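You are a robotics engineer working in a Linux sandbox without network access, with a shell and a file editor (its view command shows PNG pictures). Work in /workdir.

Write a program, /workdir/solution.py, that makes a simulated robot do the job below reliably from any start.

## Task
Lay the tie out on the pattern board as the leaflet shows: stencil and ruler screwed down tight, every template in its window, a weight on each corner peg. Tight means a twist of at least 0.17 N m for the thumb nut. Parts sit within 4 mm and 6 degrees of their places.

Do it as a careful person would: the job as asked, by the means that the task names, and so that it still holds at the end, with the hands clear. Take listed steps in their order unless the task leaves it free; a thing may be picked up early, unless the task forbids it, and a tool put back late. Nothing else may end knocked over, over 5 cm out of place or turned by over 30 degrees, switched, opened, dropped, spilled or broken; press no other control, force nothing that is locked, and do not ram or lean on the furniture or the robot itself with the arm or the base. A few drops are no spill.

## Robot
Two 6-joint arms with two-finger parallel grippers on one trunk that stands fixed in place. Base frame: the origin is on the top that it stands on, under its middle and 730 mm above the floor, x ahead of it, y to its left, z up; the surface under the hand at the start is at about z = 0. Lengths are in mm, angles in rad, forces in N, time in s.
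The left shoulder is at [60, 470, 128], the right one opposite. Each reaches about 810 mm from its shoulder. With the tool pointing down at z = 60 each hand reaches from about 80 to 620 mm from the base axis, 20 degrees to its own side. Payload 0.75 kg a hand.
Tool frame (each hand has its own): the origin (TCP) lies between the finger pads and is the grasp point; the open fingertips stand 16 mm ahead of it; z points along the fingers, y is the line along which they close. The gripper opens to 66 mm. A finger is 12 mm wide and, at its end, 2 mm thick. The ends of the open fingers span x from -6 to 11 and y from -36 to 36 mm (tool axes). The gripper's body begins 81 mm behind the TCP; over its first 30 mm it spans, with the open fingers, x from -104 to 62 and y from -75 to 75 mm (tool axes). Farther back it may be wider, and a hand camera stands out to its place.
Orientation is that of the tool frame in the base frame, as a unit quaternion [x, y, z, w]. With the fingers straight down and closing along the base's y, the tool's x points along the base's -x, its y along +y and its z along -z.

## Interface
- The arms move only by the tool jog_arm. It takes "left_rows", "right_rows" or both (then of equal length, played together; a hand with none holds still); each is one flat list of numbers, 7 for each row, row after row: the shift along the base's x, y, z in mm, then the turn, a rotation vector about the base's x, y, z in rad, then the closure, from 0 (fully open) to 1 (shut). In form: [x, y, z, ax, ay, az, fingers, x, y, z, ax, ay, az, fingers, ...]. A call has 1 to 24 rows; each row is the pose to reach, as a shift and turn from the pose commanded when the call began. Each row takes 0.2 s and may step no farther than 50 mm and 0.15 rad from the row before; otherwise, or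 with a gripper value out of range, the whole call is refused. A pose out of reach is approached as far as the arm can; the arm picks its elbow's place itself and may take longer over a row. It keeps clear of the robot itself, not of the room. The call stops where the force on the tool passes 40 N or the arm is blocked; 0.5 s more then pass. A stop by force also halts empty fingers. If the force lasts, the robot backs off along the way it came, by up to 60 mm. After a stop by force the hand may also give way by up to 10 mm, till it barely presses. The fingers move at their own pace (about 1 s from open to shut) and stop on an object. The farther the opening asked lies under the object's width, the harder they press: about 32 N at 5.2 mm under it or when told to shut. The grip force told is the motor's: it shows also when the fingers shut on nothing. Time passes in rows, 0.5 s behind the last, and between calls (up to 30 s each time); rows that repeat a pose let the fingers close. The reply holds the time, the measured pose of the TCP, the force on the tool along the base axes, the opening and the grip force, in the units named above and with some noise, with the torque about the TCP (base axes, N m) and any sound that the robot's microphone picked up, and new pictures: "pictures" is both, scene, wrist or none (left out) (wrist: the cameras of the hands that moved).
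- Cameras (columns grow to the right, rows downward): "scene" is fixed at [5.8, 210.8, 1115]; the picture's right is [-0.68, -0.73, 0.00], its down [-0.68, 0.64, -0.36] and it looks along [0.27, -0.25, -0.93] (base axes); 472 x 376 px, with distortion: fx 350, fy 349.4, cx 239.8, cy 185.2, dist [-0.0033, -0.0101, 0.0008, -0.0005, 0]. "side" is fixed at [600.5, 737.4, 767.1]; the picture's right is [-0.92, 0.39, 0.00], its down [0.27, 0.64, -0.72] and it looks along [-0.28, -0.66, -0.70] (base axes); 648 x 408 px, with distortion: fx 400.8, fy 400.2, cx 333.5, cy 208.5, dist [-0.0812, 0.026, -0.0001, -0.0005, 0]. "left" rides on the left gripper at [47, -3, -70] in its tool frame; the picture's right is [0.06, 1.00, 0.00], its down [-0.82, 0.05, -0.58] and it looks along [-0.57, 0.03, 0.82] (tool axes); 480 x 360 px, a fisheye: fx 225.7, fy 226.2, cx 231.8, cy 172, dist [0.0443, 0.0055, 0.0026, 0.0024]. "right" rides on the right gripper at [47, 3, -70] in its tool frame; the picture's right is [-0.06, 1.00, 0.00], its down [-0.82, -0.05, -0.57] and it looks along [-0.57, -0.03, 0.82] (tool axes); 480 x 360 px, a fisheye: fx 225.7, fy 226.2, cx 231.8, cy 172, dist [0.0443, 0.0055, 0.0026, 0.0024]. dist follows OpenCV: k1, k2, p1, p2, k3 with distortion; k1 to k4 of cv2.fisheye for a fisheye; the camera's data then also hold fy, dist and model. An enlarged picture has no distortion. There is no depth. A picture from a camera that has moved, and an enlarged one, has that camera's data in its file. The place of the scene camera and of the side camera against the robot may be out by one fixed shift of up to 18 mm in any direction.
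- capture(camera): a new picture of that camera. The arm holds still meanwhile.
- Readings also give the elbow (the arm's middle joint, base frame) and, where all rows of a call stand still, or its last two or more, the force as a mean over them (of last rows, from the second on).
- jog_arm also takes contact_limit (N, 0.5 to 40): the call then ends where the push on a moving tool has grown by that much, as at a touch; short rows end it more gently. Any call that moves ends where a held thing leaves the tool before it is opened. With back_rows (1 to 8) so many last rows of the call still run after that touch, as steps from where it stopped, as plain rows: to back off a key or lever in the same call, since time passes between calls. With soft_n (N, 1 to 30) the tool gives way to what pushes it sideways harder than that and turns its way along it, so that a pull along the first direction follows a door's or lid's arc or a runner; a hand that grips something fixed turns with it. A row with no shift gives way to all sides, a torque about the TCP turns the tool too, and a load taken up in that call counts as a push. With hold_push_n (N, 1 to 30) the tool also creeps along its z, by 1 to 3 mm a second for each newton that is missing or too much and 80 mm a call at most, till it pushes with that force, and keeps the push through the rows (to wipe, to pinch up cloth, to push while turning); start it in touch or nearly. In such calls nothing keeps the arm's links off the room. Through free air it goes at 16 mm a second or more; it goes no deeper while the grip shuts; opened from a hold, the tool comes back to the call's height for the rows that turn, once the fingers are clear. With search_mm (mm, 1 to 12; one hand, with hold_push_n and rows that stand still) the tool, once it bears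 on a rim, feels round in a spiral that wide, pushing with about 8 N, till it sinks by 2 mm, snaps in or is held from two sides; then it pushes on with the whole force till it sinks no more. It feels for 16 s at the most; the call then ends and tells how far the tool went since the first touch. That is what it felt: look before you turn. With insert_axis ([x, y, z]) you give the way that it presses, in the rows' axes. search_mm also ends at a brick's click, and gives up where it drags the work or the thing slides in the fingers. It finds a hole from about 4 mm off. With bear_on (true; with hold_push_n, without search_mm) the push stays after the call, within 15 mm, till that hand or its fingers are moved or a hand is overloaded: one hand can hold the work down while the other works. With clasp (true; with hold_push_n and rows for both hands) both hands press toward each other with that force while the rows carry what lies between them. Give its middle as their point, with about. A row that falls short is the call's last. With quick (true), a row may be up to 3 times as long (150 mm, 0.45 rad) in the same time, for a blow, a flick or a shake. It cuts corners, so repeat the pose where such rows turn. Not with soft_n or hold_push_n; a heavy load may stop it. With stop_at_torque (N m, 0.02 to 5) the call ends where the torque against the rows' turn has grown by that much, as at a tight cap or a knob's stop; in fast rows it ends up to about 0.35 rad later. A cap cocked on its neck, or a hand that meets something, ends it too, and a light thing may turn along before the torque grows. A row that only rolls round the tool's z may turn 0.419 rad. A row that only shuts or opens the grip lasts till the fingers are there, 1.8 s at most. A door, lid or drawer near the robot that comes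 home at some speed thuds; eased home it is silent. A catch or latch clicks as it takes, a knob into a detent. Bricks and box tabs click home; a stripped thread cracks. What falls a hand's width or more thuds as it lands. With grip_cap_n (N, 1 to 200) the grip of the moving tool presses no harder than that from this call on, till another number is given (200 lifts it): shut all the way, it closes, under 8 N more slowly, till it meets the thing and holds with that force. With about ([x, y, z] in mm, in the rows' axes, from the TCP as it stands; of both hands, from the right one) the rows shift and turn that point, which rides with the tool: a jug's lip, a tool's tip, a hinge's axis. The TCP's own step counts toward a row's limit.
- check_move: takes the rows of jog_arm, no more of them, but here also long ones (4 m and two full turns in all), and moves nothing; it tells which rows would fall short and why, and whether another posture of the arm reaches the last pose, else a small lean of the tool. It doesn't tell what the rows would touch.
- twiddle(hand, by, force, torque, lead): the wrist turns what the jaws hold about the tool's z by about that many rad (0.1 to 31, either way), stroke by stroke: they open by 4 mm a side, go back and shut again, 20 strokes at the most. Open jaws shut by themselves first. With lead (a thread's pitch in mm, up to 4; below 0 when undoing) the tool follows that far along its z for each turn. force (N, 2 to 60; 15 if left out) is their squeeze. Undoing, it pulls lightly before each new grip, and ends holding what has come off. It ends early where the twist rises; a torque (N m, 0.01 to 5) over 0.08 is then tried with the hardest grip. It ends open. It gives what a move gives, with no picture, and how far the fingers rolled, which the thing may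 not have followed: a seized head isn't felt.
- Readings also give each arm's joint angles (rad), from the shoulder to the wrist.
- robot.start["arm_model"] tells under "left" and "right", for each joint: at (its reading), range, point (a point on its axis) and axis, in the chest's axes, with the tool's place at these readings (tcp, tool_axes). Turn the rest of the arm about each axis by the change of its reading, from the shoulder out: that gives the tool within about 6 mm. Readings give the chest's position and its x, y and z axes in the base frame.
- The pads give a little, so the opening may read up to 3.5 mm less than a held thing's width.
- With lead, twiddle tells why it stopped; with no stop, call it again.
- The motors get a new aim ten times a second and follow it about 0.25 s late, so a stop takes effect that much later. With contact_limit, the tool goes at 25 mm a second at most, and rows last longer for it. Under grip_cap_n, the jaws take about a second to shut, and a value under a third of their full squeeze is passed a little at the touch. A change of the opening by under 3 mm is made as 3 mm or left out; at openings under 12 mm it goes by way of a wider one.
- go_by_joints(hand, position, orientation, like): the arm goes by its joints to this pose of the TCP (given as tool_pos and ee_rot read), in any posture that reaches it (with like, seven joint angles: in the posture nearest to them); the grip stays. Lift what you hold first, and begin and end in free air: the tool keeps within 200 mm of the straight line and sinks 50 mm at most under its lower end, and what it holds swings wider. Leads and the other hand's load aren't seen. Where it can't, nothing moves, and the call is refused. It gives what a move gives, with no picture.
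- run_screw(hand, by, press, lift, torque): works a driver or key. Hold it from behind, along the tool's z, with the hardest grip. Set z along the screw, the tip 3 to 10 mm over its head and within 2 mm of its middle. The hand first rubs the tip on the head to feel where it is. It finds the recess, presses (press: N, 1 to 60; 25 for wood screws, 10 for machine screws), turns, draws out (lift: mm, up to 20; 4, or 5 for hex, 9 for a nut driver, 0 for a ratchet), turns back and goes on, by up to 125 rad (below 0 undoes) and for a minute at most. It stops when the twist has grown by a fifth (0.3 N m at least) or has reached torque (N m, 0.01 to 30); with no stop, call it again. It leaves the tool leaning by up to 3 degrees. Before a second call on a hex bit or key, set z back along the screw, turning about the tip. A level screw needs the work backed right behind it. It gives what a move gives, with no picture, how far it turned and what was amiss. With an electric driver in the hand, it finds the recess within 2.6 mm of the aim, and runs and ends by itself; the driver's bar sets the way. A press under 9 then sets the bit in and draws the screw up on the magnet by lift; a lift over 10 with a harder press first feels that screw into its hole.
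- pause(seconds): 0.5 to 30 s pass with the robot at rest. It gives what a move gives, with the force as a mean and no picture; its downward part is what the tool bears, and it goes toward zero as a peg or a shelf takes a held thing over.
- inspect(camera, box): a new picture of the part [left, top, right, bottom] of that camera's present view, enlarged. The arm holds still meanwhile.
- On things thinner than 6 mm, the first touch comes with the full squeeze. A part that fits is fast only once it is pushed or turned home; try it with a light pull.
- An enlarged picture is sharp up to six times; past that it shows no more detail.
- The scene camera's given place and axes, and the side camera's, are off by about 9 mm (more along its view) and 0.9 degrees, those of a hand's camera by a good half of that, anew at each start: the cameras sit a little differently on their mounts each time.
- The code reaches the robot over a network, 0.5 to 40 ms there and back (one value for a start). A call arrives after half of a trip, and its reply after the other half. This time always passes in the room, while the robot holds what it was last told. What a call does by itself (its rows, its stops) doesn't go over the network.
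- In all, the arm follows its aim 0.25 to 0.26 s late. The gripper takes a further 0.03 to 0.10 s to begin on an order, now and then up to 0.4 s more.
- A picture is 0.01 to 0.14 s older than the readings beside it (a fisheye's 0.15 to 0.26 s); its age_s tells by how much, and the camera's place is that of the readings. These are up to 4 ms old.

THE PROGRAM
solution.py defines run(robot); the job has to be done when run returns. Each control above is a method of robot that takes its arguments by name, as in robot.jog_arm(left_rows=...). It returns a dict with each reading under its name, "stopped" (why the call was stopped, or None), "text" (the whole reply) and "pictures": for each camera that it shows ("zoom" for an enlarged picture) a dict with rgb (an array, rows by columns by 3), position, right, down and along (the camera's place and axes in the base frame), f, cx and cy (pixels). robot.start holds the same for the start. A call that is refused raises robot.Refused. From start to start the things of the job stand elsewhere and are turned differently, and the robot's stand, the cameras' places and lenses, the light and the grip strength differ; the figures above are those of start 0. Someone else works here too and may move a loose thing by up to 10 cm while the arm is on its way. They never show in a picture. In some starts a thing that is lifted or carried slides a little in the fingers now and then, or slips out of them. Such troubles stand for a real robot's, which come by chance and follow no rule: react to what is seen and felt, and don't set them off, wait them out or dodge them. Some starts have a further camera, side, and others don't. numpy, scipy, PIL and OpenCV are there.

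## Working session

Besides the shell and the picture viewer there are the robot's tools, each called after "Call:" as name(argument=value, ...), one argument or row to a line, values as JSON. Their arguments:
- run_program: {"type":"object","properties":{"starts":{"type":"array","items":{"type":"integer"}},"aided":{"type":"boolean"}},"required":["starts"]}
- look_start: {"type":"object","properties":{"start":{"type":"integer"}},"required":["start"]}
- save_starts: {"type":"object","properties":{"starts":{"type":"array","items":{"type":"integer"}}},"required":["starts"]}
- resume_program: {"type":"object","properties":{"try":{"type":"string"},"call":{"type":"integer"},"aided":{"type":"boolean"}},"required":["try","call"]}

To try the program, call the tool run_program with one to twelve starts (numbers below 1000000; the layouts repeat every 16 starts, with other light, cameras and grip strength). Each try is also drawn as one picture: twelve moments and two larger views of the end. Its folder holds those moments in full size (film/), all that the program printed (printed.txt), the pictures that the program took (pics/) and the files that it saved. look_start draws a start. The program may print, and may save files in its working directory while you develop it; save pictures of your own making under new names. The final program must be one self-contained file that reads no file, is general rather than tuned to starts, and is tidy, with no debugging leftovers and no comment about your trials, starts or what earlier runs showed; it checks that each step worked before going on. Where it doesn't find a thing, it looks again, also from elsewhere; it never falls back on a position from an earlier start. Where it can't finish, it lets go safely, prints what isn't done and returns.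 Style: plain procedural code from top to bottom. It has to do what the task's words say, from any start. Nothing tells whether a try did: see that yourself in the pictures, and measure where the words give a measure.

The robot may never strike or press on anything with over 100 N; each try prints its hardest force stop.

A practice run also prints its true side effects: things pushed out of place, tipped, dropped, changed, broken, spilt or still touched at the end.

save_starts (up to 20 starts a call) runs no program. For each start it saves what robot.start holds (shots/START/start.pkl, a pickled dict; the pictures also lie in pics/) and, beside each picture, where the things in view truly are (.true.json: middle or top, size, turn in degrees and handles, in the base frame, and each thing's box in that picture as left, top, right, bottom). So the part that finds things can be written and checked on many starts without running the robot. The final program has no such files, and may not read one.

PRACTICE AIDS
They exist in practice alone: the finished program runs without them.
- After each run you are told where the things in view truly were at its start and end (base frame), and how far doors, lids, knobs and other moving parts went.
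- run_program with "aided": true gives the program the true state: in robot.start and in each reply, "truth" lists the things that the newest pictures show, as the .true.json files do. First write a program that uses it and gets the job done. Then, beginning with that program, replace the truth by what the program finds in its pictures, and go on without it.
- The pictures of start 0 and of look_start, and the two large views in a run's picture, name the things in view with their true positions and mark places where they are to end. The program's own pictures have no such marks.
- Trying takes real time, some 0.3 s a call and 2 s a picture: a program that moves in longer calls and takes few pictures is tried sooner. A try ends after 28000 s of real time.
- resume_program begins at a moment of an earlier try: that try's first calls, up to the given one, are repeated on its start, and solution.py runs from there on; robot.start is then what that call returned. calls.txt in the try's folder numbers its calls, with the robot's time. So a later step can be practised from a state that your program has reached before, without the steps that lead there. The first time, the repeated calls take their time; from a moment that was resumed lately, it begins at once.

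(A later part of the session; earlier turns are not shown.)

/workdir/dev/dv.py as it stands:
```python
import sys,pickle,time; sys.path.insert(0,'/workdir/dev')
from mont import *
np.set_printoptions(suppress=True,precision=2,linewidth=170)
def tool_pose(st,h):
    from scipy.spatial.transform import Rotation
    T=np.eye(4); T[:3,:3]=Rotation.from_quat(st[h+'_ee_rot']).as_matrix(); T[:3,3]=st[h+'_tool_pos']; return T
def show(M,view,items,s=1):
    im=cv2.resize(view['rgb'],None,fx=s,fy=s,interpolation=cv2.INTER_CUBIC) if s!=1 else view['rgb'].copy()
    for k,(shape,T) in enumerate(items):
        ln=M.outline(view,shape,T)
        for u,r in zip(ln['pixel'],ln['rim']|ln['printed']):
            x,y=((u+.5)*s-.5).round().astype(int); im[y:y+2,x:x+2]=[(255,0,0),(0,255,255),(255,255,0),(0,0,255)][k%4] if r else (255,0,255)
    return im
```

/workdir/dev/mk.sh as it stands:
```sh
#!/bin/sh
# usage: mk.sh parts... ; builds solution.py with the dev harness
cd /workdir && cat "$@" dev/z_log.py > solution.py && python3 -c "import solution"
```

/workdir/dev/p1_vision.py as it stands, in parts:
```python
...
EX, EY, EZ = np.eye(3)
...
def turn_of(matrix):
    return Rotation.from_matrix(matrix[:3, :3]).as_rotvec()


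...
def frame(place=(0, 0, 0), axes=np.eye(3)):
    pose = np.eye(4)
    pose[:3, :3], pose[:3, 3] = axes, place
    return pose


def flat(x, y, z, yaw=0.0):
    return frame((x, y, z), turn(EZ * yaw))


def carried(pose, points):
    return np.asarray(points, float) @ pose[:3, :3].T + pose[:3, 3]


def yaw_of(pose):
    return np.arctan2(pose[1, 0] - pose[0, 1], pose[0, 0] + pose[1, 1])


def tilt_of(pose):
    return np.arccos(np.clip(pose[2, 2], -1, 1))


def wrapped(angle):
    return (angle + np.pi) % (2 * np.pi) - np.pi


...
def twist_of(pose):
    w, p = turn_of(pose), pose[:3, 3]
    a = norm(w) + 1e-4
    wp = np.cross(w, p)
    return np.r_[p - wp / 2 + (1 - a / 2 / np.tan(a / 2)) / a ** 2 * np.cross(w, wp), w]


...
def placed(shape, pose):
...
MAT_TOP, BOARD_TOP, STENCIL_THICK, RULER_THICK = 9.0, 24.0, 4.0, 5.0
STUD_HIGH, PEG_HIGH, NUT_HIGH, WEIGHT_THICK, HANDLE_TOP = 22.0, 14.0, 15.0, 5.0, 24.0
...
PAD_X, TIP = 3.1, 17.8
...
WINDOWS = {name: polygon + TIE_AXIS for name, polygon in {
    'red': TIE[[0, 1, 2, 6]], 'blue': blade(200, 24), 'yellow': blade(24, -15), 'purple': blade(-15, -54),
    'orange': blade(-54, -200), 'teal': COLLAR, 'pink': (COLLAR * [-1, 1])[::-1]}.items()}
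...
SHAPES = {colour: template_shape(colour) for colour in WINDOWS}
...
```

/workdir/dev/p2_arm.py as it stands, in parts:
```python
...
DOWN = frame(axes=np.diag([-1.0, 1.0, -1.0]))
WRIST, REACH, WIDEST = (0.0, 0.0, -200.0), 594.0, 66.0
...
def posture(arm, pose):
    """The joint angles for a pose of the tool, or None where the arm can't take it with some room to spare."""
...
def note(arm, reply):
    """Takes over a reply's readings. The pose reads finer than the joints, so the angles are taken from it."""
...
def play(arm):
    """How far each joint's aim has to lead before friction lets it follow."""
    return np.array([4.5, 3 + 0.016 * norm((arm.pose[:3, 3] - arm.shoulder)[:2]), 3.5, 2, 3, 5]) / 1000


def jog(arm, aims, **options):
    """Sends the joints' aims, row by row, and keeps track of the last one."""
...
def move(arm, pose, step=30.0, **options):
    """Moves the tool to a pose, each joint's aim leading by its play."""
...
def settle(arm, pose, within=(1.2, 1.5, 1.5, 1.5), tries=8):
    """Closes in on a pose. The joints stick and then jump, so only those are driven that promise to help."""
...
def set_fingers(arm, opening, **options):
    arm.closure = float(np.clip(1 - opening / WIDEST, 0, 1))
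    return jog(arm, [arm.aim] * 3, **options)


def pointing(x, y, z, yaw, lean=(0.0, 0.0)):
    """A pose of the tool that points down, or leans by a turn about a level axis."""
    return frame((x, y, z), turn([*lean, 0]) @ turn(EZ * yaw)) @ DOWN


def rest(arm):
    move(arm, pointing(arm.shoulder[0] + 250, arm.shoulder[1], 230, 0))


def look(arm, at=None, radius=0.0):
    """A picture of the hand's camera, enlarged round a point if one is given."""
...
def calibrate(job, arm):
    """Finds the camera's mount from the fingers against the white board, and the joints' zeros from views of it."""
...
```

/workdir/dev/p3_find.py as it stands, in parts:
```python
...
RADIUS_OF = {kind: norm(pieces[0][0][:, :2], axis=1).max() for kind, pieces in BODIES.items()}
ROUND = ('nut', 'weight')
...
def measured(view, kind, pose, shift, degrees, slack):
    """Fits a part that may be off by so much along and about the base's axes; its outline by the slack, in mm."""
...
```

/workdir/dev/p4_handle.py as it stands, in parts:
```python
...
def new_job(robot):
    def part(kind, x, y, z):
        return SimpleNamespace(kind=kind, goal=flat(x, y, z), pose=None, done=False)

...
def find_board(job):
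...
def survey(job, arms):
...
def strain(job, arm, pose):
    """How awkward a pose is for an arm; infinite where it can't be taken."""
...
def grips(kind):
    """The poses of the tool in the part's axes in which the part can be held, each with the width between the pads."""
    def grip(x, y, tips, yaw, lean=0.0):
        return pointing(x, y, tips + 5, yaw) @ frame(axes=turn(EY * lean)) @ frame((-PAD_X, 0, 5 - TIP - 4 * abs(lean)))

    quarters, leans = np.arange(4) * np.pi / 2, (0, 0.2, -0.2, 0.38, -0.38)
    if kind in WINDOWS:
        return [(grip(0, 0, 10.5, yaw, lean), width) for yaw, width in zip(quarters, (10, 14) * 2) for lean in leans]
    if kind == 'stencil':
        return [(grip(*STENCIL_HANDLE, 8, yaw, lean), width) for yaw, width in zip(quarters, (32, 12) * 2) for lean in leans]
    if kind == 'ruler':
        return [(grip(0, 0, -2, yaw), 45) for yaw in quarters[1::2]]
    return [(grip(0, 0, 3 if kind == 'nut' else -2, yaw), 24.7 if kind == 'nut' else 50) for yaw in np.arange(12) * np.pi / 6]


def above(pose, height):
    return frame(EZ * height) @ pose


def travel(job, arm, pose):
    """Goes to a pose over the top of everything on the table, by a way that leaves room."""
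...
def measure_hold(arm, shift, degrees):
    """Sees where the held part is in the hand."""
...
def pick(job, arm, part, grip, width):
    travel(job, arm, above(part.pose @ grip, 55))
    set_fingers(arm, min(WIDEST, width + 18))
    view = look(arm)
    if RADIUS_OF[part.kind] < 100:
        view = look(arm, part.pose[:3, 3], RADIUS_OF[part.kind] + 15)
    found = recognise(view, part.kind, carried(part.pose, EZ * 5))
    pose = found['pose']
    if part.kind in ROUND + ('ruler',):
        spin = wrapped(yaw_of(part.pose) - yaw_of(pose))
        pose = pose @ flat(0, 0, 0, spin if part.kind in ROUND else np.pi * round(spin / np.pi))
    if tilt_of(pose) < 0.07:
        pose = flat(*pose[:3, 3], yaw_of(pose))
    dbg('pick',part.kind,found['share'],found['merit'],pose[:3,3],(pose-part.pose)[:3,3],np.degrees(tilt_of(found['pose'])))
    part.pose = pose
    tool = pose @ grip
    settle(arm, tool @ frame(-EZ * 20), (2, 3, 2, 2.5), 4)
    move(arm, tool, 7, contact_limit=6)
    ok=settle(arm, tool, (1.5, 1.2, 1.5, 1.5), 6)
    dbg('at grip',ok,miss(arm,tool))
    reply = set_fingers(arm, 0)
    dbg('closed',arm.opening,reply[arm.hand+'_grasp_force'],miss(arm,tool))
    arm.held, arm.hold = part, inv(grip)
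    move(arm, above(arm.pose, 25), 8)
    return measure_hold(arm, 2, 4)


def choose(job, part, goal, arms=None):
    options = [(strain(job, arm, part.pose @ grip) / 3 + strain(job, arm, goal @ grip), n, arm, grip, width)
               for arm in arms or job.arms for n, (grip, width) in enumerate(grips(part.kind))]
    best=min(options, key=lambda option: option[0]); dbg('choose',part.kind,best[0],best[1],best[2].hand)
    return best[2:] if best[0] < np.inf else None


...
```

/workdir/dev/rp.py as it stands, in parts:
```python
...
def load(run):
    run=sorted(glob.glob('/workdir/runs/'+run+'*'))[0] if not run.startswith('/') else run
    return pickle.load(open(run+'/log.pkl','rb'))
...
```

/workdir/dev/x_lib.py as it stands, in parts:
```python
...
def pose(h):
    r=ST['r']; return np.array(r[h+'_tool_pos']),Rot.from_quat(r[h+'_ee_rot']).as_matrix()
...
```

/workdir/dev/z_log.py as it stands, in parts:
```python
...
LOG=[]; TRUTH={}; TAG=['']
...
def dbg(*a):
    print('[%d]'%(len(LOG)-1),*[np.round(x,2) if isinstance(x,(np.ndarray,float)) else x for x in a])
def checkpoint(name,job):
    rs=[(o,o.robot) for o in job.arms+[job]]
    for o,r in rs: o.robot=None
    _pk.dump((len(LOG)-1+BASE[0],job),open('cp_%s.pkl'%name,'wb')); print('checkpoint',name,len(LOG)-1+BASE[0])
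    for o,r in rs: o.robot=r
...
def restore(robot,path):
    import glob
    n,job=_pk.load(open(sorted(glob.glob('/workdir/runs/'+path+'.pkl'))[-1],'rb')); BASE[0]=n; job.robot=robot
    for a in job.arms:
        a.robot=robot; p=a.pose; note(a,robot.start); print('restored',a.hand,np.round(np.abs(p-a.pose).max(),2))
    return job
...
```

```bash
cd /workdir && python3 - <<'EOF'
s=open('/workdir/dev/p4_handle.py').read()
def rep(a,b,n=1):
    global s
    assert s.count(a)>=1,a
    s=s.replace(a,b)
s=s[:s.index("def choose(")]
rep("""    return [(grip(0, 0, 3 if kind == 'nut' else -2, yaw), 24.7 if kind == 'nut' else 50) for yaw in np.arange(12) * np.pi / 6]""",
"""    if kind == 'nut':
        return [(grip(0, 0, 3, yaw) @ frame(EX * 2.5), 24.7) for yaw in np.arange(12) * np.pi / 6]
    return [(grip(0, 0, -2, yaw), 50) for yaw in np.arange(12) * np.pi / 6]""")
rep("""    tool = pose @ grip
""","""    tool = pose @ grip
    if part.kind == 'weight' and not part.on_rest:
        tool = above(tool, 1)
""")
rep("pose=None, done=False)","pose=None, done=False, on_rest=True)")
s+='''def alike(kind, pose):
    """The poses in which a part is as good as in this one."""
    return [pose @ flat(0, 0, 0, yaw) for yaw in (np.arange(12) * np.pi / 6 if kind in ROUND else [0])]


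def easiest(job, arm, kind, pose, grip):
    """The least strain with which an arm can put a part there in this grip, and the part's pose for it."""
    return min(((strain(job, arm, option @ grip), option) for option in alike(kind, pose)), key=lambda entry: entry[0])


def best_grip(job, arms, kind, pose, goal):
    options = []
    for arm in arms:
        ending = easiest(job, arm, kind, goal, grips(kind)[0][0])[0] if kind in ROUND else None
        for grip, width in grips(kind):
            cost = strain(job, arm, goal @ grip) if ending is None else ending
            options.append((cost + strain(job, arm, pose @ grip) / 2 if cost < np.inf else cost, arm, grip, width))
    return min(options, key=lambda option: option[0])


def sighted(job, arm, kind='board'):
    """Where the hand's camera sees the board or the stencil on it."""
    view = look(arm)
    hiding = [(part.kind, job.board @ part.goal) for part in job.parts if part.done and part.kind != kind]
    if arm.held:
        hiding.append((arm.held.kind, arm.pose @ arm.hold))
    view['blockers'] += [placed(SHAPES[name], inv(view['eye']) @ pose) for name, pose in hiding]
    found = measured(view, kind, job.board, (0.9, 0.9, 0.6), 0.2, 2.5)
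    d=twist_of(inv(job.board)@found['pose']); dbg('sighted',kind,found['share'],found['count'],d[:3],np.degrees(d[3:]))
    return found['pose'] if found['share'] > 0.5 else job.board


def let_go(arm, spare=10):
    part = arm.held
    jog(arm, [arm.angles] * 2)
    part.pose, arm.held = arm.pose @ arm.hold, None
    set_fingers(arm, min(WIDEST, arm.opening + spare))
    move(arm, arm.pose @ frame(-EZ * 22), 7)


def set_down(job, arm, pose):
    tool = pose @ inv(arm.hold)
    travel(job, arm, above(tool, 12))
    if arm.opening < 4:
        return
    move(arm, above(tool, -2), 4, contact_limit=4)
    dbg('set down',(arm.pose@arm.hold-pose)[:3,3])
    arm.held.on_rest = False
    let_go(arm, 14)


def sink(arm, depth):
    """Lowers the tool by the shoulder alone, which disturbs its place least."""
    step = play(arm)[1] + depth / norm((arm.pose[:3, 3] - arm.shoulder)[:2])
    return jog(arm, [arm.angles + np.eye(6)[1] * step * share for share in (0.6, 0.8, 1, 1)])


ENTRY = dict({colour: STENCIL_THICK for colour in WINDOWS}, stencil=STUD_HIGH, ruler=STUD_HIGH - STENCIL_THICK,
             nut=STUD_HIGH - STENCIL_THICK - RULER_THICK, weight=PEG_HIGH)


def insert(job, arm, part):
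    entry = ENTRY[part.kind]
    goal = easiest(job, arm, part.kind, job.board @ part.goal, inv(arm.hold))[1]
    travel(job, arm, above(goal @ inv(arm.hold), entry + 14))
    if arm.opening < 4 or not measure_hold(arm, 1, 2):
        return False
    goal = sighted(job, arm, 'stencil' if part.kind in WINDOWS else 'board') @ inv(job.board) @ goal

    def state():
        off = inv(goal) @ arm.pose @ arm.hold
        return np.r_[goal[:3, :3] @ off[:3, 3], np.degrees(turn_of(off))]

    random = np.random.default_rng(0)
    for attempt in range(10):
        aside = np.r_[random.normal(size=2) * 0.5 * (attempt > 1), 0]
        start = frame(aside) @ above(goal @ inv(arm.hold), entry + 2.5)
        move(arm, start, 6)
        n=len(LOG); settle(arm, start, (0.6, 1.3, 4 if part.kind in ROUND else 0.4, 1.2), 8); s0=state(); n=len(LOG)-n
        sink(arm, 4); s1=state()
        r=sink(arm, 5)
        dbg('tap',n,s0,s1[:3],state(),r[arm.hand+'_ft_force'][2])
        if state()[2] < entry - 2.8 or part.kind == 'nut':
            break
        move(arm, above(arm.pose, 4), 6)
        if state()[2] > entry + 0.5 and attempt % 2: measure_hold(arm, 1, 2)
    else:
        return False
    if part.kind == 'nut':
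        jog(arm, [arm.angles] * 2)
        for k in range(6):
            r=note(arm, job.robot.twiddle(hand=arm.hand, by=20 if k else 6, lead=1.0, torque=0.22)); arm.aim = arm.angles
            dbg('twiddle',state(),arm.opening,r['stopped'],[l for l in r['text'].split('\\n') if ':' not in l[:22] and 'joints allow' not in l])
            if k and 'rise' in r['text']: break
        arm.closure = 1 - arm.opening / WIDEST
    elif entry > 5:
        off = state()
        move(arm, frame([off[0], off[1], -2]) @ goal @ inv(arm.hold), 4)
        dbg('down',state())
    let_go(arm, 6 if part.kind == 'ruler' else 10)
    return True


def verify(job, arm, part):
    move(arm, above(arm.pose, 30))
    view = look(arm)
    if RADIUS_OF[part.kind] < 100:
        view = look(arm, part.pose[:3, 3], RADIUS_OF[part.kind] + 12)
    view['blockers'] += [placed(SHAPES[p.kind], inv(view['eye']) @ job.board @ p.goal) for p in job.parts if p.done]
    found = measured(view, part.kind, job.board @ part.goal, 2, 3, 3)
    d=inv(job.board@part.goal)@found['pose']; dbg('verify',part.kind,found['share'],found['count'],d[:3,3],np.degrees(turn_of(d)))
    return True


def install(job, part):
    goal = job.board @ part.goal
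    for _ in range(4):
        cost, arm, grip, width = best_grip(job, job.arms, part.kind, part.pose, goal)
        relay = None
        if cost > 3.5:
            taker = job.arms[int(part.pose[1, 3] > 0)]
            giver = job.arms[int(part.pose[1, 3] <= 0)]
            spots = [flat(140, 0, 0, yaw) for yaw in np.arange(1 if part.kind in ROUND else 8) * np.pi / 4]
            relay = min(spots, key=lambda spot: best_grip(job, [giver], part.kind, part.pose, spot)[0] + best_grip(job, [taker], part.kind, spot, goal)[0])
            cost, arm, grip, width = best_grip(job, [giver], part.kind, part.pose, relay)
        dbg('INSTALL',part.kind,arm.hand,cost,relay is not None,width,np.degrees(tilt_of(grip@DOWN)))
        for other in job.arms:
            if other is not arm and abs(other.pose[1, 3]) < 400:
                move(other, above(other.pose, 50)); rest(other)
        TAG[0]='pick '+part.kind
        if pick(job, arm, part, grip, width):
            TAG[0]='place '+part.kind
            if relay is not None:
                set_down(job, arm, easiest(job, arm, part.kind, relay, inv(arm.hold))[1])
                if not arm.held: continue
            elif insert(job, arm, part):
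                part.done = verify(job, arm, part)
                return True
        if arm.opening > 4:
            set_down(job, arm, part.pose)
        arm.held = None
    return False
'''
open('/workdir/dev/p4_handle.py','w').write(s)
EOF
cat > dev/e10.py <<'EOF'

def run(robot):
    job=new_job(robot)
    for a in job.arms: rest(a)
    find_board(job)
    TAG[0]='cal'
    for a in job.arms: dbg(calibrate(job,a),len(job.sightings))
    dbg(job.board[:3,3],np.degrees(yaw_of(job.board)))
    TAG[0]='survey'; survey(job,job.arms)
    dbg([p.kind for p in job.parts if p.pose is None])
    for k,part in enumerate(job.parts[:4]):
        checkpoint('p%d'%k,job)
        if not install(job,part): break
    checkpoint('end',job)
EOF
sed -i "/dbg('spot'/d; /dbg('board'/d" dev/p4_handle.py
dev/mk.sh dev/p1_vision.py dev/p2_arm.py dev/p3_find.py dev/p4_handle.py dev/e10.py
```

```text
(no output)
```

Call:
run_program(
  starts=[3],
  aided=true,
)

```text
start 3: the program ran to its end; ended at 1236 s after 443 calls; force stops 0; side effects: none; picture: runs/017_start3/film.png
truly, at the start (base frame, mm): pattern board middle [394.0, -26.0, 28.0], turned -90.0 degrees; tie stencil middle [330.0, 355.0, 21.0], turned -19.0 degrees; guide ruler middle [229.0, -25.0, 20.0], turned -90.0 degrees; knot template middle [307.0, -359.0, 21.0], turned 2.0 degrees; upper blade template middle [469.0, -330.0, 21.0], turned -165.0 degrees; middle blade template middle [369.0, -450.0, 21.0], turned 17.0 degrees; lower blade template middle [307.0, -275.0, 21.0], turned -100.0 degrees; tip template middle [487.0, -428.0, 21.0], turned 170.0 degrees; collar template middle [387.0, -353.0, 21.0], turned -28.0 degrees; collar template middle [387.0, -281.0, 21.0], turned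 -75.0 degrees; pattern weight middle [228.0, 160.0, 20.0], turned -90.0 degrees; pattern weight middle [225.0, -210.0, 20.0], turned -90.0 degrees; pattern weight middle [225.0, -300.0, 20.0], turned -90.0 degrees; pattern weight middle [224.0, -390.0, 20.0], turned -90.0 degrees; thumb nut middle [80.0, 249.0, 8.0], turned 140.0 degrees; thumb nut middle [125.0, 155.0, 8.0], turned -111.0 degrees
truly, at the end (base frame, mm): pattern board middle [393.0, -27.0, 28.0], turned -91.0 degrees; tie stencil middle [392.0, -28.0, 37.0], turned -91.0 degrees; guide ruler middle [329.0, -27.0, 31.0], turned -91.0 degrees; knot template middle [307.0, -359.0, 21.0], turned 2.0 degrees; upper blade template middle [469.0, -330.0, 21.0], turned -165.0 degrees; middle blade template middle [369.0, -451.0, 21.0], turned 17.0 degrees; lower blade template middle [307.0, -276.0, 21.0], turned -100.0 degrees; tip template middle [487.0, -429.0, 21.0], turned 170.0 degrees; collar template middle [388.0, -353.0, 21.0], turned -28.0 degrees; collar template middle [388.0, -281.0, 21.0], turned -75.0 degrees; pattern weight middle [228.0, 160.0, 20.0], turned -90.0 degrees; pattern weight middle [226.0, -210.0, 20.0], turned -90.0 degrees; pattern weight middle [225.0, -300.0, 20.0], turned -90.0 degrees; pattern weight middle [224.0, -390.0, 20.0], turned -90.0 degrees; thumb nut middle [331.0, 69.0, 41.0], turned 12.0 degrees; thumb nut middle [329.0, -121.0, 41.0], turned 100.0 degrees
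1 [-0.09 -0.12  0.23] [-0.13 -0.1  -0.06]
[372] tap 7 [-0.52  0.62 14.45  0.58 -0.1  -0.06] [-0.13  1.04 13.42] [ 0.04  0.67 12.81  0.37 -0.47  0.16] 1.7
[374] twiddle [  -2.65   -1.01    7.01    2.95    4.69 -109.  ] 66.0 None []
[375] twiddle [   1.56    4.27   -2.26    2.85    5.62 -129.09] 66.0 None []
[376] twiddle [  -0.56    2.59    5.88    3.38    5.8  -146.55] 66.0 None []
[377] twiddle [  -1.3     0.76    2.82    3.79    5.5  -150.12] 66.0 None []
  [378] STOPPED the twist at the wrist rose to the torque asked for
[378] twiddle [ -0.33   2.18   1.99   1.51   0.74 -52.88] 38.0 the twist at the wrist rose to the torque asked for []
  [379] STOPPED the twist at the wrist rose to the torque asked for
[379] twiddle [  1.38   4.46  -1.97   2.7    0.83 -57.01] 57.8 the twist at the wrist rose to the torque asked for []
[385] verify nut 0.98 78 [0.71 1.52 2.57] [0.13 0.19 0.03]
checkpoint p3 385
[385] INSTALL nut left 0.56 True 24.7 0.0
[390] pick nut 1.0 0.46 [125.25 157.69   1.79] [-1.24 -1.98 -2.47] 0.49
[392] at grip True [1.15 0.23 0.26 0.29]
[393] closed 23.8 19.7 [1.53 0.68 0.36 0.22]
[396] hold 0.78 54 0.37 [ 1.53 -1.85 -0.32] [-0.74 -0.21  0.09] 23.8
[400] set down [ 0.44 -1.32  1.47]
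[403] INSTALL nut right 0.29 False 24.7 0.0
[412] pick nut 0.94 0.43 [138.09  -0.04   2.2 ] [-2.09  1.3   0.65] 0.21
[415] at grip True [1.03 0.48 0.03 0.63]
[416] closed 23.8 20.1 [0.69 0.38 0.03 0.52]
[419] hold 0.89 65 0.4 [ 0.61  1.08 -0.92] [ 0.9  -0.34  0.11] 23.8
[424] hold 0.92 66 0.44 [-0.01 -0.08  0.04] [-0.3  -0.07 -0.23] 23.8
[425] sighted board 0.87 300 [-0.31  1.31 -0.2 ] [ 0.11 -0.01 -0.2 ]
[430] tap 2 [-0.32  0.19 16.75  0.37 -0.17 -0.14] [-1.68 -0.67 13.55] [-1.04 -0.55 12.86  0.25  0.28 -0.15] 4.4
[432] twiddle [-1.48 -0.15  9.81  0.29  0.6  17.74] 38.0 None []
[433] twiddle [  -0.74   -0.89    0.22   -2.13   -1.56 -158.51] 38.0 None []
[434] twiddle [  -2.57    0.01   -3.5    -1.75   -0.67 -161.87] 66.0 None []
[435] twiddle [  -1.23   -3.47   -0.29   -1.76   -0.55 -120.48] 66.0 None []
  [436] STOPPED the twist at the wrist rose to the torque asked for
[436] twiddle [-10.21  -3.72   1.68  -1.35   0.99 -47.28] 65.7 the twist at the wrist rose to the torque asked for []
  [437] STOPPED it turns too hard, or the strokes slip, at about 0.17 N m
[437] twiddle [-16.31   3.22   4.21  -1.24   1.35 -82.56] 33.0 it turns too hard, or the strokes slip, at about 0.17 N m []
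[443] verify nut 0.95 58 [-1.58 -0.63  1.86] [-0.94 -1.    0.03]
checkpoint end 443
```

```bash
cd /workdir && sed -n 1,42p runs/017_start3/printed.txt | cut -c1-170; cd dev; python3 - <<'EOF'
from rp import *
L=load('017')
for i in (374,375,378,379,436,437):
    r=L[i]['r']; print(i,L[i]['kw'],{k:v for k,v in r.items() if k not in('text','pictures','truth','chest position','chest axes') and not k.startswith('right' if i<400 else 'left') and 'elbow' not in k and 'ee_rot' not in k})
EOF
```

```text
[47] True 14
[76] True 23
[76] [397.21 -17.84  23.55] 0.47
[110] []
checkpoint p0 110
[110] INSTALL stencil left 0.55 False 12 11.46
[114] pick stencil 0.89 0.62 [323.28 364.19   7.78] [-4.2   1.32 -0.25] 1.51
[116] at grip True [1.26 0.4  0.15 0.18]
[117] closed 11.6 20.0 [0.69 0.12 0.02 0.31]
[119] hold 0.97 130 0.74 [ 0.05 -4.7  -0.94] [-0.32  0.09  0.06] 11.6
[123] hold 0.95 96 0.57 [-0.22 -0.54  0.26] [ 0.15 -0.46  0.06] 11.6
[124] sighted board 0.95 54 [ 0.15 -0.06  0.52] [ 0.03 -0.06 -0.05]
[130] tap 3 [-0.51  0.6  23.65  0.39  0.73 -0.  ] [ 0.37 -0.29 22.64] [ 0.52 -0.91 19.74 -0.12  0.44  0.19] 1.0
[142] tap 8 [-1.16 -0.14 24.93 -0.28  0.25 -0.1 ] [-0.83 -1.19 22.39] [ 0.17 -2.21 22.57 -0.71 -0.13  0.13] -0.2
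[144] hold 0.95 94 0.64 [-0.36 -1.07  0.35] [-0.33 -0.17 -0.14] 11.6
[151] tap 4 [ 0.25 -0.31 23.93 -0.21 -0.32  0.04] [-0.45 -0.03 21.57] [-0.36 -0.33 20.67 -0.05 -0.16  0.01] -0.4
[163] tap 8 [ 1.4   0.09 25.46 -0.12 -0.57 -0.08] [ 0.54  1.06 24.02] [-0.82  2.36 21.6   0.53 -0.09 -0.05] -0.2
[165] hold 0.96 98 0.68 [ 0.4   1.15 -0.69] [-0.01  0.86  0.13] 11.6
[176] tap 8 [ 0.28 -0.96 23.53 -0.32 -0.04  0.21] [-1.04  0.54 20.97] [-1.35  1.27 17.74  0.17  0.28  0.06] -2.9
[177] down [-1.04  0.72  0.43 -0.19 -0.33 -0.21]
[182] verify stencil 0.89 151 [-1.1   0.36  0.88] [ 0.42 -0.55  0.1 ]
checkpoint p1 182
[182] INSTALL ruler left 0.42 False 45 0.0
[186] pick ruler 0.94 0.93 [232.08 -19.08  17.12] [-0.27 -0.3   1.27] 0.45
[189] at grip True [0.57 0.24 0.22 0.25]
[190] closed 44.2 19.9 [1.34 0.99 0.14 0.22]
[192] hold 0.94 324 0.79 [ 0.09 -1.16  0.87] [-1.04  0.23  0.21] 44.2
[196] hold 0.85 295 0.71 [-0.01 -0.06 -0.01] [-0.02  0.16 -0.  ] 44.2
[197] sighted board 0.82 115 [ 0.12 -0.4   0.16] [-0.14 -0.07 -0.14]
[206] tap 6 [ 0.26 -0.48 21.66  0.04 -0.31 -0.1 ] [ 0.15 -1.56 21.38] [ 0.07 -1.24 19.82 -0.2  -0.39 -0.14] -1.0
[218] tap 8 [ 0.91 -0.51 21.49 -0.05 -0.57  0.29] [-0.08  1.74 19.35] [-0.09  1.55 17.35  0.44 -0.25  0.26] 0.7
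[220] hold 0.83 286 0.69 [-0.01 -0.01 -0.  ] [ 0.03  0.24 -0.01] 44.2
[229] tap 6 [-0.29 -0.05 21.5  -0.17  0.01 -0.06] [-0.3  -0.04 20.7 ] [-0.72  0.43 17.74  0.07  0.09 -0.01] 0.0
[234] tap 1 [ 0.72  0.33 20.16  0.07 -0.08  0.03] [ 0.43  1.37 19.61] [-0.14  1.95 17.62  0.48  0.17  0.02] -0.8
[236] hold 0.83 286 0.68 [-0.    0.02  0.02] [-0.02  0.09 -0.  ] 44.2
[244] tap 5 [-0.57 -0.66 19.24 -0.36  0.26  0.07] [ 0.17 -1.71 19.63] [-0.2  -1.02 18.04 -0.28  0.34  0.08] -2.0
[255] tap 7 [ 0.09 -0.12 20.61 -0.2   0.1   0.01] [ 0.24 -0.23 20.24] [ 0.33 -0.33 19.34 -0.2  -0.06 -0.01] 0.5
[257] hold 0.83 288 0.68 [ 0.   -0.02 -0.01] [ 0.16 -0.   -0.  ] 44.2
[261] tap 1 [-1.19 -0.23 21.04 -0.04  0.42 -0.06] [-1.82  1.58 17.93] [-1.63  1.15 17.39  0.2   0.49  0.14] 1.3
[272] tap 7 [-0.23  0.02 20.53 -0.13 -0.15 -0.02] [ 0.01 -0.74 20.01] [ 0.22 -1.26 18.21 -0.38 -0.39 -0.06] 2.0
[274] hold 0.83 286 0.68 [0.   0.02 0.  ] [ 0.24 -0.02  0.01] 44.2
[280] tap 3 [-0.51 -0.13 21.17  0.26 -0.18  0.1 ] [-0.72  0.38 19.67] [-0.61 -0.14 17.26  0.18 -0.26  0.04] 1.6
374 {'hand': 'left', 'by': 6, 'lead': 1.0, 'torque': 0.22} {'stopped': None, 'time_s': 502.8, 'left_tool_pos': [323.5, 64.2, 64.2], 'left_ft_force': [1.2, -3.7, 0.8], 'left_mean force': [1.4, -2.53, 0.08], 'left_wrist_torque': [0.04, 0.03, 0.02], 'left_gripper_width': 66.0, 'left_grasp_force': 0.1, 'left_joint angles': [0.979, 0.532, 0.0, 1.353, 0.038, 1.281, -1.974], 'fingers rolled': 5.061, 'strokes': 4}
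375 {'hand': 'left', 'by': 20, 'lead': 1.0, 'torque': 0.22} {'stopped': None, 'time_s': 592.5, 'left_tool_pos': [328.1, 69.7, 55.0], 'left_ft_force': [0.2, 0.8, 0.8], 'left_mean force': [-0.15, 0.85, 0.46], 'left_wrist_torque': [0.07, 0.0, -0.04], 'left_gripper_width': 66.0, 'left_grasp_force': 0.1, 'left_joint angles': [0.965, 0.531, 0.0, 1.388, 0.04, 1.243, -2.339], 'fingers rolled': 7.959, 'strokes': 5}
378 {'hand': 'left', 'by': 20, 'lead': 1.0, 'torque': 0.22} {'stopped': 'the twist at the wrist rose to the torque asked for', 'time_s': 790.0, 'left_tool_pos': [325.7, 67.2, 59.1], 'left_ft_force': [-0.9, 1.3, -1.2], 'left_mean force': [-0.62, 0.71, -0.1], 'left_wrist_torque': [0.01, -0.01, -0.02], 'left_gripper_width': 38.0, 'left_grasp_force': 0.0, 'left_joint angles': [0.976, 0.524, 0.0, 1.386, 0.028, 1.244, -0.993], 'fingers rolled': 7.714, 'strokes': 5}
379 {'hand': 'left', 'by': 20, 'lead': 1.0, 'torque': 0.22} {'stopped': 'the twist at the wrist rose to the torque asked for', 'time_s': 833.0, 'left_tool_pos': [327.3, 69.1, 54.9], 'left_ft_force': [0.6, 0.5, 0.3], 'left_mean force': [-0.4, 0.54, -0.09], 'left_wrist_torque': [0.04, -0.02, 0.05], 'left_gripper_width': 57.8, 'left_grasp_force': 0.1, 'left_joint angles': [0.976, 0.536, 0.0, 1.381, 0.017, 1.251, -1.061], 'fingers rolled': 3.019, 'strokes': 5}
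436 {'hand': 'right', 'by': 20, 'lead': 1.0, 'torque': 0.22} {'stopped': 'the twist at the wrist rose to the torque asked for', 'time_s': 1215.7, 'right_tool_pos': [323.3, -129.8, 56.8], 'right_ft_force': [0.0, -0.4, -0.7], 'right_mean force': [-0.06, -0.1, 0.0], 'right_wrist_torque': [-0.02, 0.04, -0.01], 'right_gripper_width': 65.7, 'right_grasp_force': 0.0, 'right_joint angles': [0.918, 0.41, 0.0, 1.585, -0.016, 1.234, 0.688], 'fingers rolled': 3.787, 'strokes': 3}
437 {'hand': 'right', 'by': 20, 'lead': 1.0, 'torque': 0.22} {'stopped': 'it turns too hard, or the strokes slip, at about 0.17 N m', 'time_s': 1230.5, 'right_tool_pos': [317.3, -122.9, 59.2], 'right_ft_force': [-0.6, -0.3, -0.3], 'right_mean force': [0.01, -0.37, -0.22], 'right_wrist_torque': [0.04, -0.03, 0.01], 'right_gripper_width': 33.0, 'right_grasp_force': 0.1, 'right_joint angles': [0.929, 0.408, 0.0, 1.578, 0.009, 1.237, 1.307], 'fingers rolled': 0.419, 'strokes': 2}
```

View /workdir/runs/017_start3/film.png

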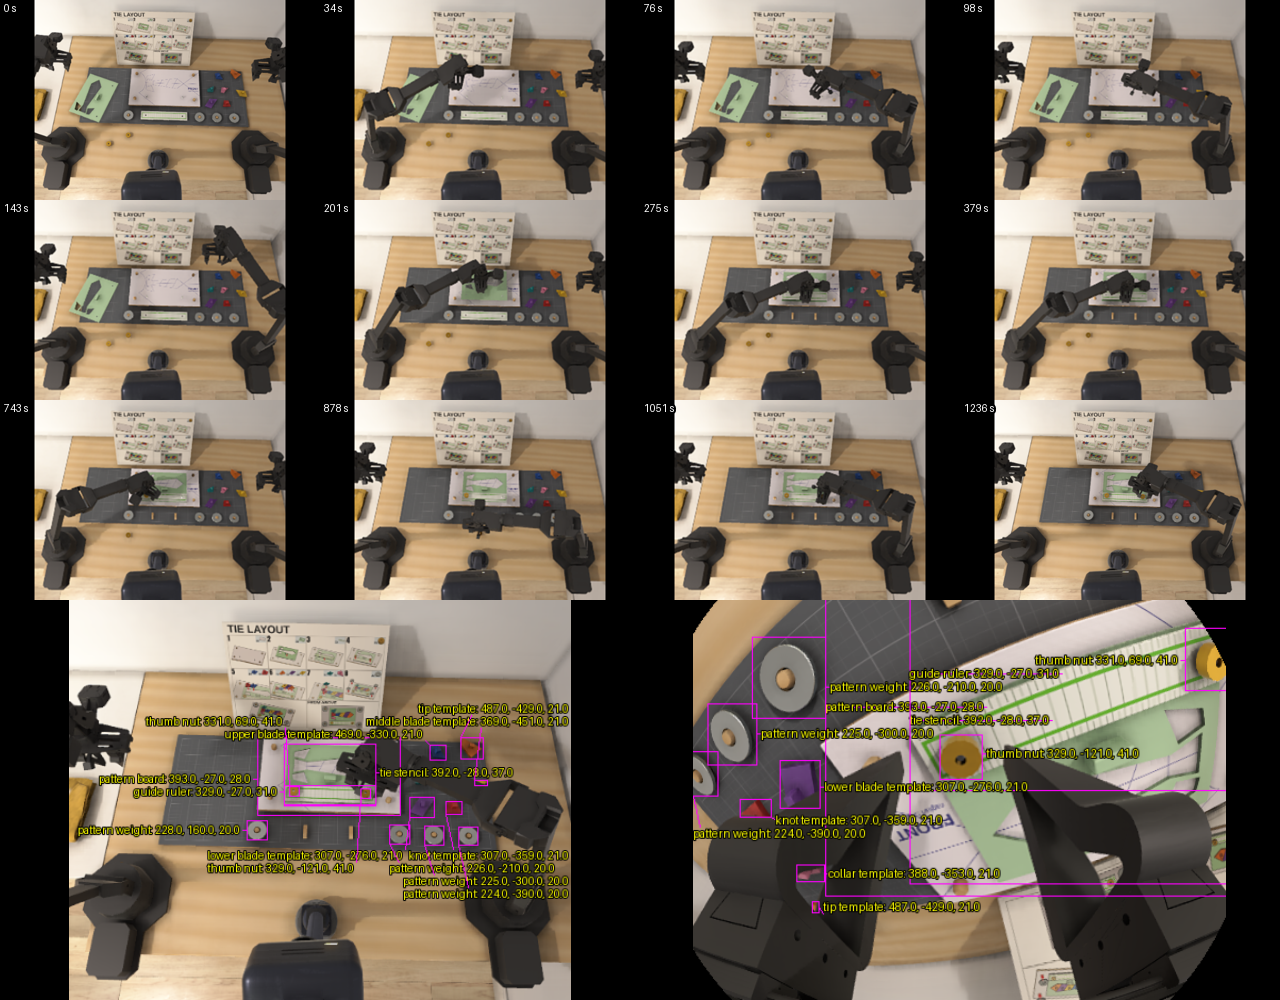

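```bash
cd /workdir
sed -n 43,66p runs/017_start3/printed.txt | cut -c1-170; cd dev; python3 - <<'EOF'
from rp import *
L=load('017')
for i in (374,375,433,436): print(i,L[i]['r']['text'][-420:].split('chest axes')[-1])
print([t for t in L[-1]['r']['truth'] if 'nut' in t['name']])
print([t for t in L[-1]['r']['truth'] if 'board' in t['name']])
EOF
sed -n 372,381p ../runs/017_start3/calls.txt
```

```text
[292] tap 8 [-0.99  1.02 20.13  0.18 -0.59 -0.05] [-1.2   2.63 18.92] [-1.09  2.31 18.01  0.5  -0.59 -0.07] -0.8
[294] hold 0.84 291 0.69 [-0.    0.03  0.03] [ 0.    0.06 -0.01] 44.2
[298] set down [ 1.31 -0.07  0.91]
[301] INSTALL ruler left 0.42 False 45 0.0
[304] pick ruler 0.93 0.93 [233.19 -17.81  17.25] [ 0.18 -0.08 -0.75] 0.38
[307] at grip True [0.31 0.69 0.15 0.09]
[308] closed 44.2 19.8 [0.83 0.06 0.   0.09]
[310] hold 0.95 324 0.81 [ 0.07 -0.24 -0.47] [-0.49  0.5  -0.12] 44.2
[314] hold 0.86 294 0.72 [ 0.   -0.05 -0.06] [ 0.   -0.06  0.01] 44.2
[315] sighted board 0.82 118 [ 0.06 -0.14  0.29] [-0.01 -0.1  -0.15]
[320] tap 2 [-0.16  0.37 19.6   0.32 -0.08 -0.02] [ 0.07 -0.16 20.09] [-0.05 -0.24 20.29  0.32 -0.08  0.  ] 0.2
[332] tap 8 [-0.19  1.   23.19  0.16 -0.24 -0.09] [ 0.14  0.05 20.88] [ 0.4  -0.51 18.37  0.07 -0.32 -0.05] 0.2
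[334] hold 0.84 290 0.7 [-0.02 -0.06 -0.01] [-0.34  0.43  0.01] 44.2
[340] tap 3 [-0.46  0.2  20.48 -0.02  0.35 -0.08] [-1.16  0.   17.02] [-0.99  0.32 13.82 -0.1   0.6  -0.01] 1.2
[341] down [-0.39  0.45  1.59 -0.3  -0.04  0.21]
[346] verify ruler 0.93 344 [ 0.14 -0.56  1.22] [0.05 0.59 0.25]
checkpoint p2 346
[346] INSTALL nut left 0.0 False 24.7 0.0
[351] pick nut 0.84 0.46 [ 78.75 250.33   2.01] [-1.3  -1.1  -2.07] 0.42
[353] at grip True [0.9  0.4  0.35 0.15]
[354] closed 24.1 20.4 [0.89 0.61 0.19 0.06]
[357] hold 0.69 50 0.38 [ 0.29  0.04 -1.04] [-1.82  0.37  0.59] 24.1
[361] hold 0.66 47 0.44 [-0.06 -0.21 -0.22] [-0.57  0.22  0.43] 24.1
[362] sighted board 0.79 241 [-0.09 -0.12  0.23] [-0.13 -0.1  -0.06]
374 : [[1.0, 0.0, 0.0], [0.0, 1.0, 0.0], [0.0, 0.0, 1.0]]
fingers rolled: 5.061
strokes: 4
375 : [[1.0, 0.0, 0.0], [0.0, 1.0, 0.0], [0.0, 0.0, 1.0]]
fingers rolled: 7.959
strokes: 5
433 : [[1.0, 0.0, 0.0], [0.0, 1.0, 0.0], [0.0, 0.0, 1.0]]
fingers rolled: 18.85
strokes: 7
436 : [[1.0, 0.0, 0.0], [0.0, 1.0, 0.0], [0.0, 0.0, 1.0]]
fingers rolled: 3.787
strokes: 3
stopped: the twist at the wrist rose to the torque asked for
[{'name': 'thumb nut', 'centre': [331.0, 69.0, 41.0], 'size': [25.0, 25.0, 15.0], 'yaw': 12.0, 'tilt': 0, 'foot_top_z': [34.0, 49.0]}, {'name': 'thumb nut', 'centre': [329.0, -121.0, 41.0], 'size': [25.0, 25.0, 15.0], 'yaw': 100.0, 'tilt': 0, 'foot_top_z': [34.0, 49.0]}]
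[{'name': 'pattern board', 'centre': [393.0, -27.0, 28.0], 'size': [380.0, 220.0, 37.0], 'yaw': -91.0, 'tilt': 0, 'foot_top_z': [9.0, 46.0]}]
372 441.6 s jog_arm
373 442.5 s jog_arm
374 502.8 s twiddle
375 592.5 s twiddle
376 669.9 s twiddle
377 743.4 s twiddle
378 790.0 s twiddle
379 833.0 s twiddle
380 833.9 s jog_arm
381 835.2 s jog_arm
```

```bash
cd /workdir && python3 - <<'EOF'
s=open('/workdir/dev/p4_handle.py').read()
def rep(a,b,n=1):
    global s
    assert s.count(a)>=1,a
    s=s.replace(a,b)
a=s.index("def sink("); b=s.index("ENTRY =")
s=s[:a]+'''def press(arm, depth, force=5.0):
    """Lowers the tool by the shoulder alone, which disturbs its place least, till it is that deep or bears on something."""
    radius, level = norm((arm.pose[:3, 3] - arm.shoulder)[:2]), arm.pose[2, 3] - depth
    aim = arm.angles + np.eye(6)[1] * play(arm)[1]
    for _ in range(9):
        aim = aim + np.eye(6)[1] * 3 / radius
        reply = jog(arm, [aim])
        TRACE.append((round(arm.pose[2,3]-level-depth,1),reply[arm.hand + '_ft_force'][2]))
        if arm.pose[2, 3] < level:
            return True
        if reply['stopped'] or reply[arm.hand + '_ft_force'][2] > force:
            break
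    return False


TRACE=[]
def roll(arm, to, step, **options):
    count = int(abs(to - arm.aim[5]) / step) + 1
    return jog(arm, [np.r_[arm.aim[:5], angle] for angle in np.linspace(arm.aim[5], to, count + 1)[1:]], **options)


def screw_down(job, arm, part, goal):
    def say(w,r): dbg(w,(arm.pose@arm.hold-goal)[:3,3],np.degrees(tilt_of(arm.pose@DOWN)),arm.angles[5],arm.opening,r[arm.hand+'_wrist_torque'][2],r[arm.hand+'_ft_force'][2],r['stopped'])
    width = arm.opening
    for stroke in range(18):
        r = roll(arm, -2.7, 0.4, stop_at_torque=0.08); say('stroke',r)
        if r['stopped']:
            break
        set_fingers(arm, width + 12)
        r = roll(arm, 2.7, 0.4); say('  back',r)
        look(arm)
        found = measured(look(arm, carried(arm.pose@arm.hold, EZ * 15), 25), 'nut', flat(*goal[:2,3], (arm.pose@arm.hold)[2,3]), (1.5,1.5,3), 1, 3)
        dbg('  nut',found['share'],(found['pose']-goal)[:3,3])
        here = pointing(*found['pose'][:2,3], found['pose'][2,3] + 3 + TIP, yaw_of(arm.pose @ DOWN)) @ frame(-EX*0.5)
        n=len(LOG); settle(arm, here, (1.2, 1.2, 5, 1.5), 4)
        r = set_fingers(arm, 0, grip_cap_n=12); say('  shut %d'%(len(LOG)-n),r)
    for k in range(3):
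        set_fingers(arm, width + 12); roll(arm, 1.0, 0.4)
        settle(arm, pointing(*goal[:2,3], goal[2,3] + 3.5 + TIP, yaw_of(arm.pose @ DOWN)), (1.2, 1.2, 5, 1.5), 6)
        r = set_fingers(arm, 0, grip_cap_n=200); say('  shut',r)
        if k==0:
            r=roll(arm, -1.5, 0.03, stop_at_torque=0.15); say('slow',r)
        if k==1:
            r=roll(arm, -1.5, 0.03, stop_at_torque=0.3); say('slow',r)
        if k==2:
            for j in range(14):
                r=roll(arm, arm.aim[5]-0.015*(1+j//5), 0.03); dbg('   q6',arm.aim[5]*100,arm.angles[5]*100,r[arm.hand+'_wrist_torque'][2],arm.opening,(arm.pose@arm.hold-goal)[:3,3],r.get('sound'))


'''+s[b:]
rep("""        sink(arm, 4); s1=state()
        r=sink(arm, 5)
        dbg('tap',n,s0,s1[:3],state(),r[arm.hand+'_ft_force'][2])
""","""        TRACE.clear(); press(arm, state()[2] - entry + 3)
        dbg('tap',n,s0,state(),TRACE and str(TRACE).replace('np.float64','').replace('(','').replace('), ',':').replace(')',''))
""")
a=s.index("        jog(arm, [arm.angles] * 2)\n        for k in range(6)"); b=s.index("    elif entry > 5:")
s=s[:a]+"        screw_down(job, arm, part, goal)\n"+s[b:]
rep("""    travel(job, arm, above(goal @ inv(arm.hold), entry + 14))""","""    if part.kind == 'nut':
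        goal = goal @ flat(0, 0, 0, wrapped(2.5 - posture(arm, goal @ inv(arm.hold))[5]))
    travel(job, arm, above(goal @ inv(arm.hold), entry + 14))""")
open('/workdir/dev/p4_handle.py','w').write(s)
EOF
cat > dev/e11.py <<'EOF'

def run(robot):
    job=restore(robot,'017*/cp_p2')
    dbg([(t['name'],t['centre']) for t in robot.start['truth']][:3])
    install(job,job.parts[2])
    checkpoint('p3',job)
EOF
dev/mk.sh dev/p1_vision.py dev/p2_arm.py dev/p3_find.py dev/p4_handle.py dev/e11.py
```

```text
(no output)
```

Call:
resume_program(
  try="017_start3",
  call=346,
  aided=true,
)

```text
start 3: the program ran to its end; ended at 564 s after 97 calls; force stops 0; side effects: none; picture: runs/018_start3/film.png
truly, at the start (base frame, mm): pattern board middle [394.0, -26.0, 28.0], turned -90.0 degrees; tie stencil middle [330.0, 355.0, 21.0], turned -19.0 degrees; guide ruler middle [229.0, -25.0, 20.0], turned -90.0 degrees; knot template middle [307.0, -359.0, 21.0], turned 2.0 degrees; upper blade template middle [469.0, -330.0, 21.0], turned -165.0 degrees; middle blade template middle [369.0, -450.0, 21.0], turned 17.0 degrees; lower blade template middle [307.0, -275.0, 21.0], turned -100.0 degrees; tip template middle [487.0, -428.0, 21.0], turned 170.0 degrees; collar template middle [387.0, -353.0, 21.0], turned -28.0 degrees; collar template middle [387.0, -281.0, 21.0], turned -75.0 degrees; pattern weight middle [228.0, 160.0, 20.0], turned -90.0 degrees; pattern weight middle [225.0, -210.0, 20.0], turned -90.0 degrees; pattern weight middle [225.0, -300.0, 20.0], turned -90.0 degrees; pattern weight middle [224.0, -390.0, 20.0], turned -90.0 degrees; thumb nut middle [80.0, 249.0, 8.0], turned 140.0 degrees; thumb nut middle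 [125.0, 155.0, 8.0], turned -111.0 degrees
truly, at the end (base frame, mm): pattern board middle [392.0, -24.0, 28.0], turned -90.0 degrees; tie stencil middle [391.0, -24.0, 37.0], turned -90.0 degrees; guide ruler middle [330.0, -23.0, 32.0], turned -90.0 degrees; knot template middle [307.0, -359.0, 21.0], turned 2.0 degrees; upper blade template middle [469.0, -330.0, 21.0], turned -165.0 degrees; middle blade template middle [369.0, -450.0, 21.0], turned 17.0 degrees; lower blade template middle [307.0, -275.0, 21.0], turned -100.0 degrees; tip template middle [487.0, -428.0, 21.0], turned 170.0 degrees; collar template middle [388.0, -353.0, 21.0], turned -28.0 degrees; collar template middle [387.0, -281.0, 21.0], turned -75.0 degrees; pattern weight middle [228.0, 160.0, 20.0], turned -90.0 degrees; pattern weight middle [225.0, -210.0, 20.0], turned -90.0 degrees; pattern weight middle [225.0, -300.0, 20.0], turned -90.0 degrees; pattern weight middle [224.0, -390.0, 20.0], turned -90.0 degrees; thumb nut middle [329.0, 71.0, 44.0], turned 137.0 degrees; thumb nut middle [125.0, 155.0, 8.0], turned -111.0 degrees
1 20.2 [1.35 0.11 0.19 0.06]
[11] hold 0.81 58 0.39 [ 0.43 -0.38 -0.85] [-0.67 -0.33  1.07] 24.1
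[16] hold 0.89 64 0.46 [-0.01  0.05  0.04] [0.33 0.05 0.04] 24.1
[17] sighted board 0.71 116 [-0.22  0.59 -0.01] [-0.21 -0.   -0.06]
[25] tap 4 [ 0.63  0.03 14.27 -0.86  0.53 -0.19] [-0.79 -0.28  7.92 -1.34  0.21 -0.3 ] [-0.6:0.7:-3.6:1.6:-6.4:0.3]
[26] stroke [ 0.27 -0.64  7.46] 2.75 -2.66 23.8 0.07 5.2 None
[28]   back [ 1.3   2.97 -2.65] 2.16 2.7 36.0 -0.04 -0.9 None
[30]   nut 0.18 [ 0.   -1.04 -1.9 ]
[34]   shut 4 [-0.82 -0.11 -2.56] 1.47 2.7 23.8 -0.01 0.1 None
[35] stroke [ 0.17 -0.38 -2.99] 2.75 -2.67 23.8 0.06 3.2 None
[37]   back [ 0.14 -2.32 -3.23] 1.17 2.69 36.0 0.03 -0.1 None
[39]   nut 0.18 [-0.9  -0.46 -3.64]
[42]   shut 3 [-0.85 -0.08 -3.56] 0.43 2.69 23.8 -0.03 -0.3 None
[43] stroke [-2.23  0.69 -3.31] 1.92 -2.68 24.1 0.06 2.3 None
[45]   back [-5.19 -3.01 -3.61] 0.38 2.69 36.3 -0.03 1.5 None
[47]   nut 0.09 [-1.66  1.24 -6.77]
[52]   shut 5 [-2.55 -0.28 -3.73] 0.79 2.68 24.1 0.03 9.1 None
  [53] STOPPED stopped in row 4 (left hand): the torque grew by the amount asked; the commanded pose is now the measured one
[53] stroke [-5.61 -0.71 -3.67] 0.73 1.5 23.8 -0.04 -0.4 stopped in row 4 (left hand): the torque grew by the amount asked; the commanded pose is now the measured one
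[59]   shut [0.89 1.4  1.63] 0.86 1.01 23.8 0.06 0.3 None
[63] slow [-4.44 -1.05  1.31] 2.61 -1.5 24.1 0.12 0.4 None
[67]   shut [-0.43  1.52  0.48] 0.99 0.98 23.8 0.03 0.4 None
[71] slow [-4.05 -0.05  0.79] 4.56 -1.5 23.8 0.1 0.4 None
[77]   shut [ 0.06  1.72 -1.41] 1.26 1.0 23.8 -0.08 -0.1 None
[78]    q6 99.06 99.56 0.09 23.8 [ 0.12  1.71 -1.39] None
[79]    q6 97.56 98.16 0.09 23.8 [ 0.12  1.72 -1.39] None
[80]    q6 96.06 96.66 0.05 23.8 [ 0.1   1.6  -1.41] None
[81]    q6 94.56 95.06 0.05 23.8 [ 0.1   1.61 -1.41] None
[82]    q6 93.06 93.45 0.06 23.8 [ 0.2   1.53 -1.41] None
[83]    q6 90.06 90.47 0.05 23.8 [ 0.23  1.4  -1.41] None
[84]    q6 87.06 87.47 0.07 23.8 [ 0.23  1.44 -1.41] None
[85]    q6 84.06 84.07 0.07 23.8 [ 0.26  1.31 -1.42] None
[86]    q6 81.06 81.66 0.02 23.8 [ 0.19  1.21 -1.35] None
[87]    q6 78.06 78.27 0.05 23.8 [ 0.22  0.98 -1.36] None
[88]    q6 73.56 73.74 0.06 23.8 [ 0.19  0.89 -1.38] None
[89]    q6 69.06 68.9 0.07 23.8 [ 0.12  0.82 -1.31] None
[90]    q6 64.56 64.46 0.03 23.8 [ 0.15  0.6  -1.32] None
[91]    q6 60.06 60.14 0.06 23.8 [ 0.08  0.66 -1.37] None
[97] verify nut 0.98 78 [-2.06  2.16  4.52] [-0.22 -0.69  0.17]
checkpoint p3 443
```

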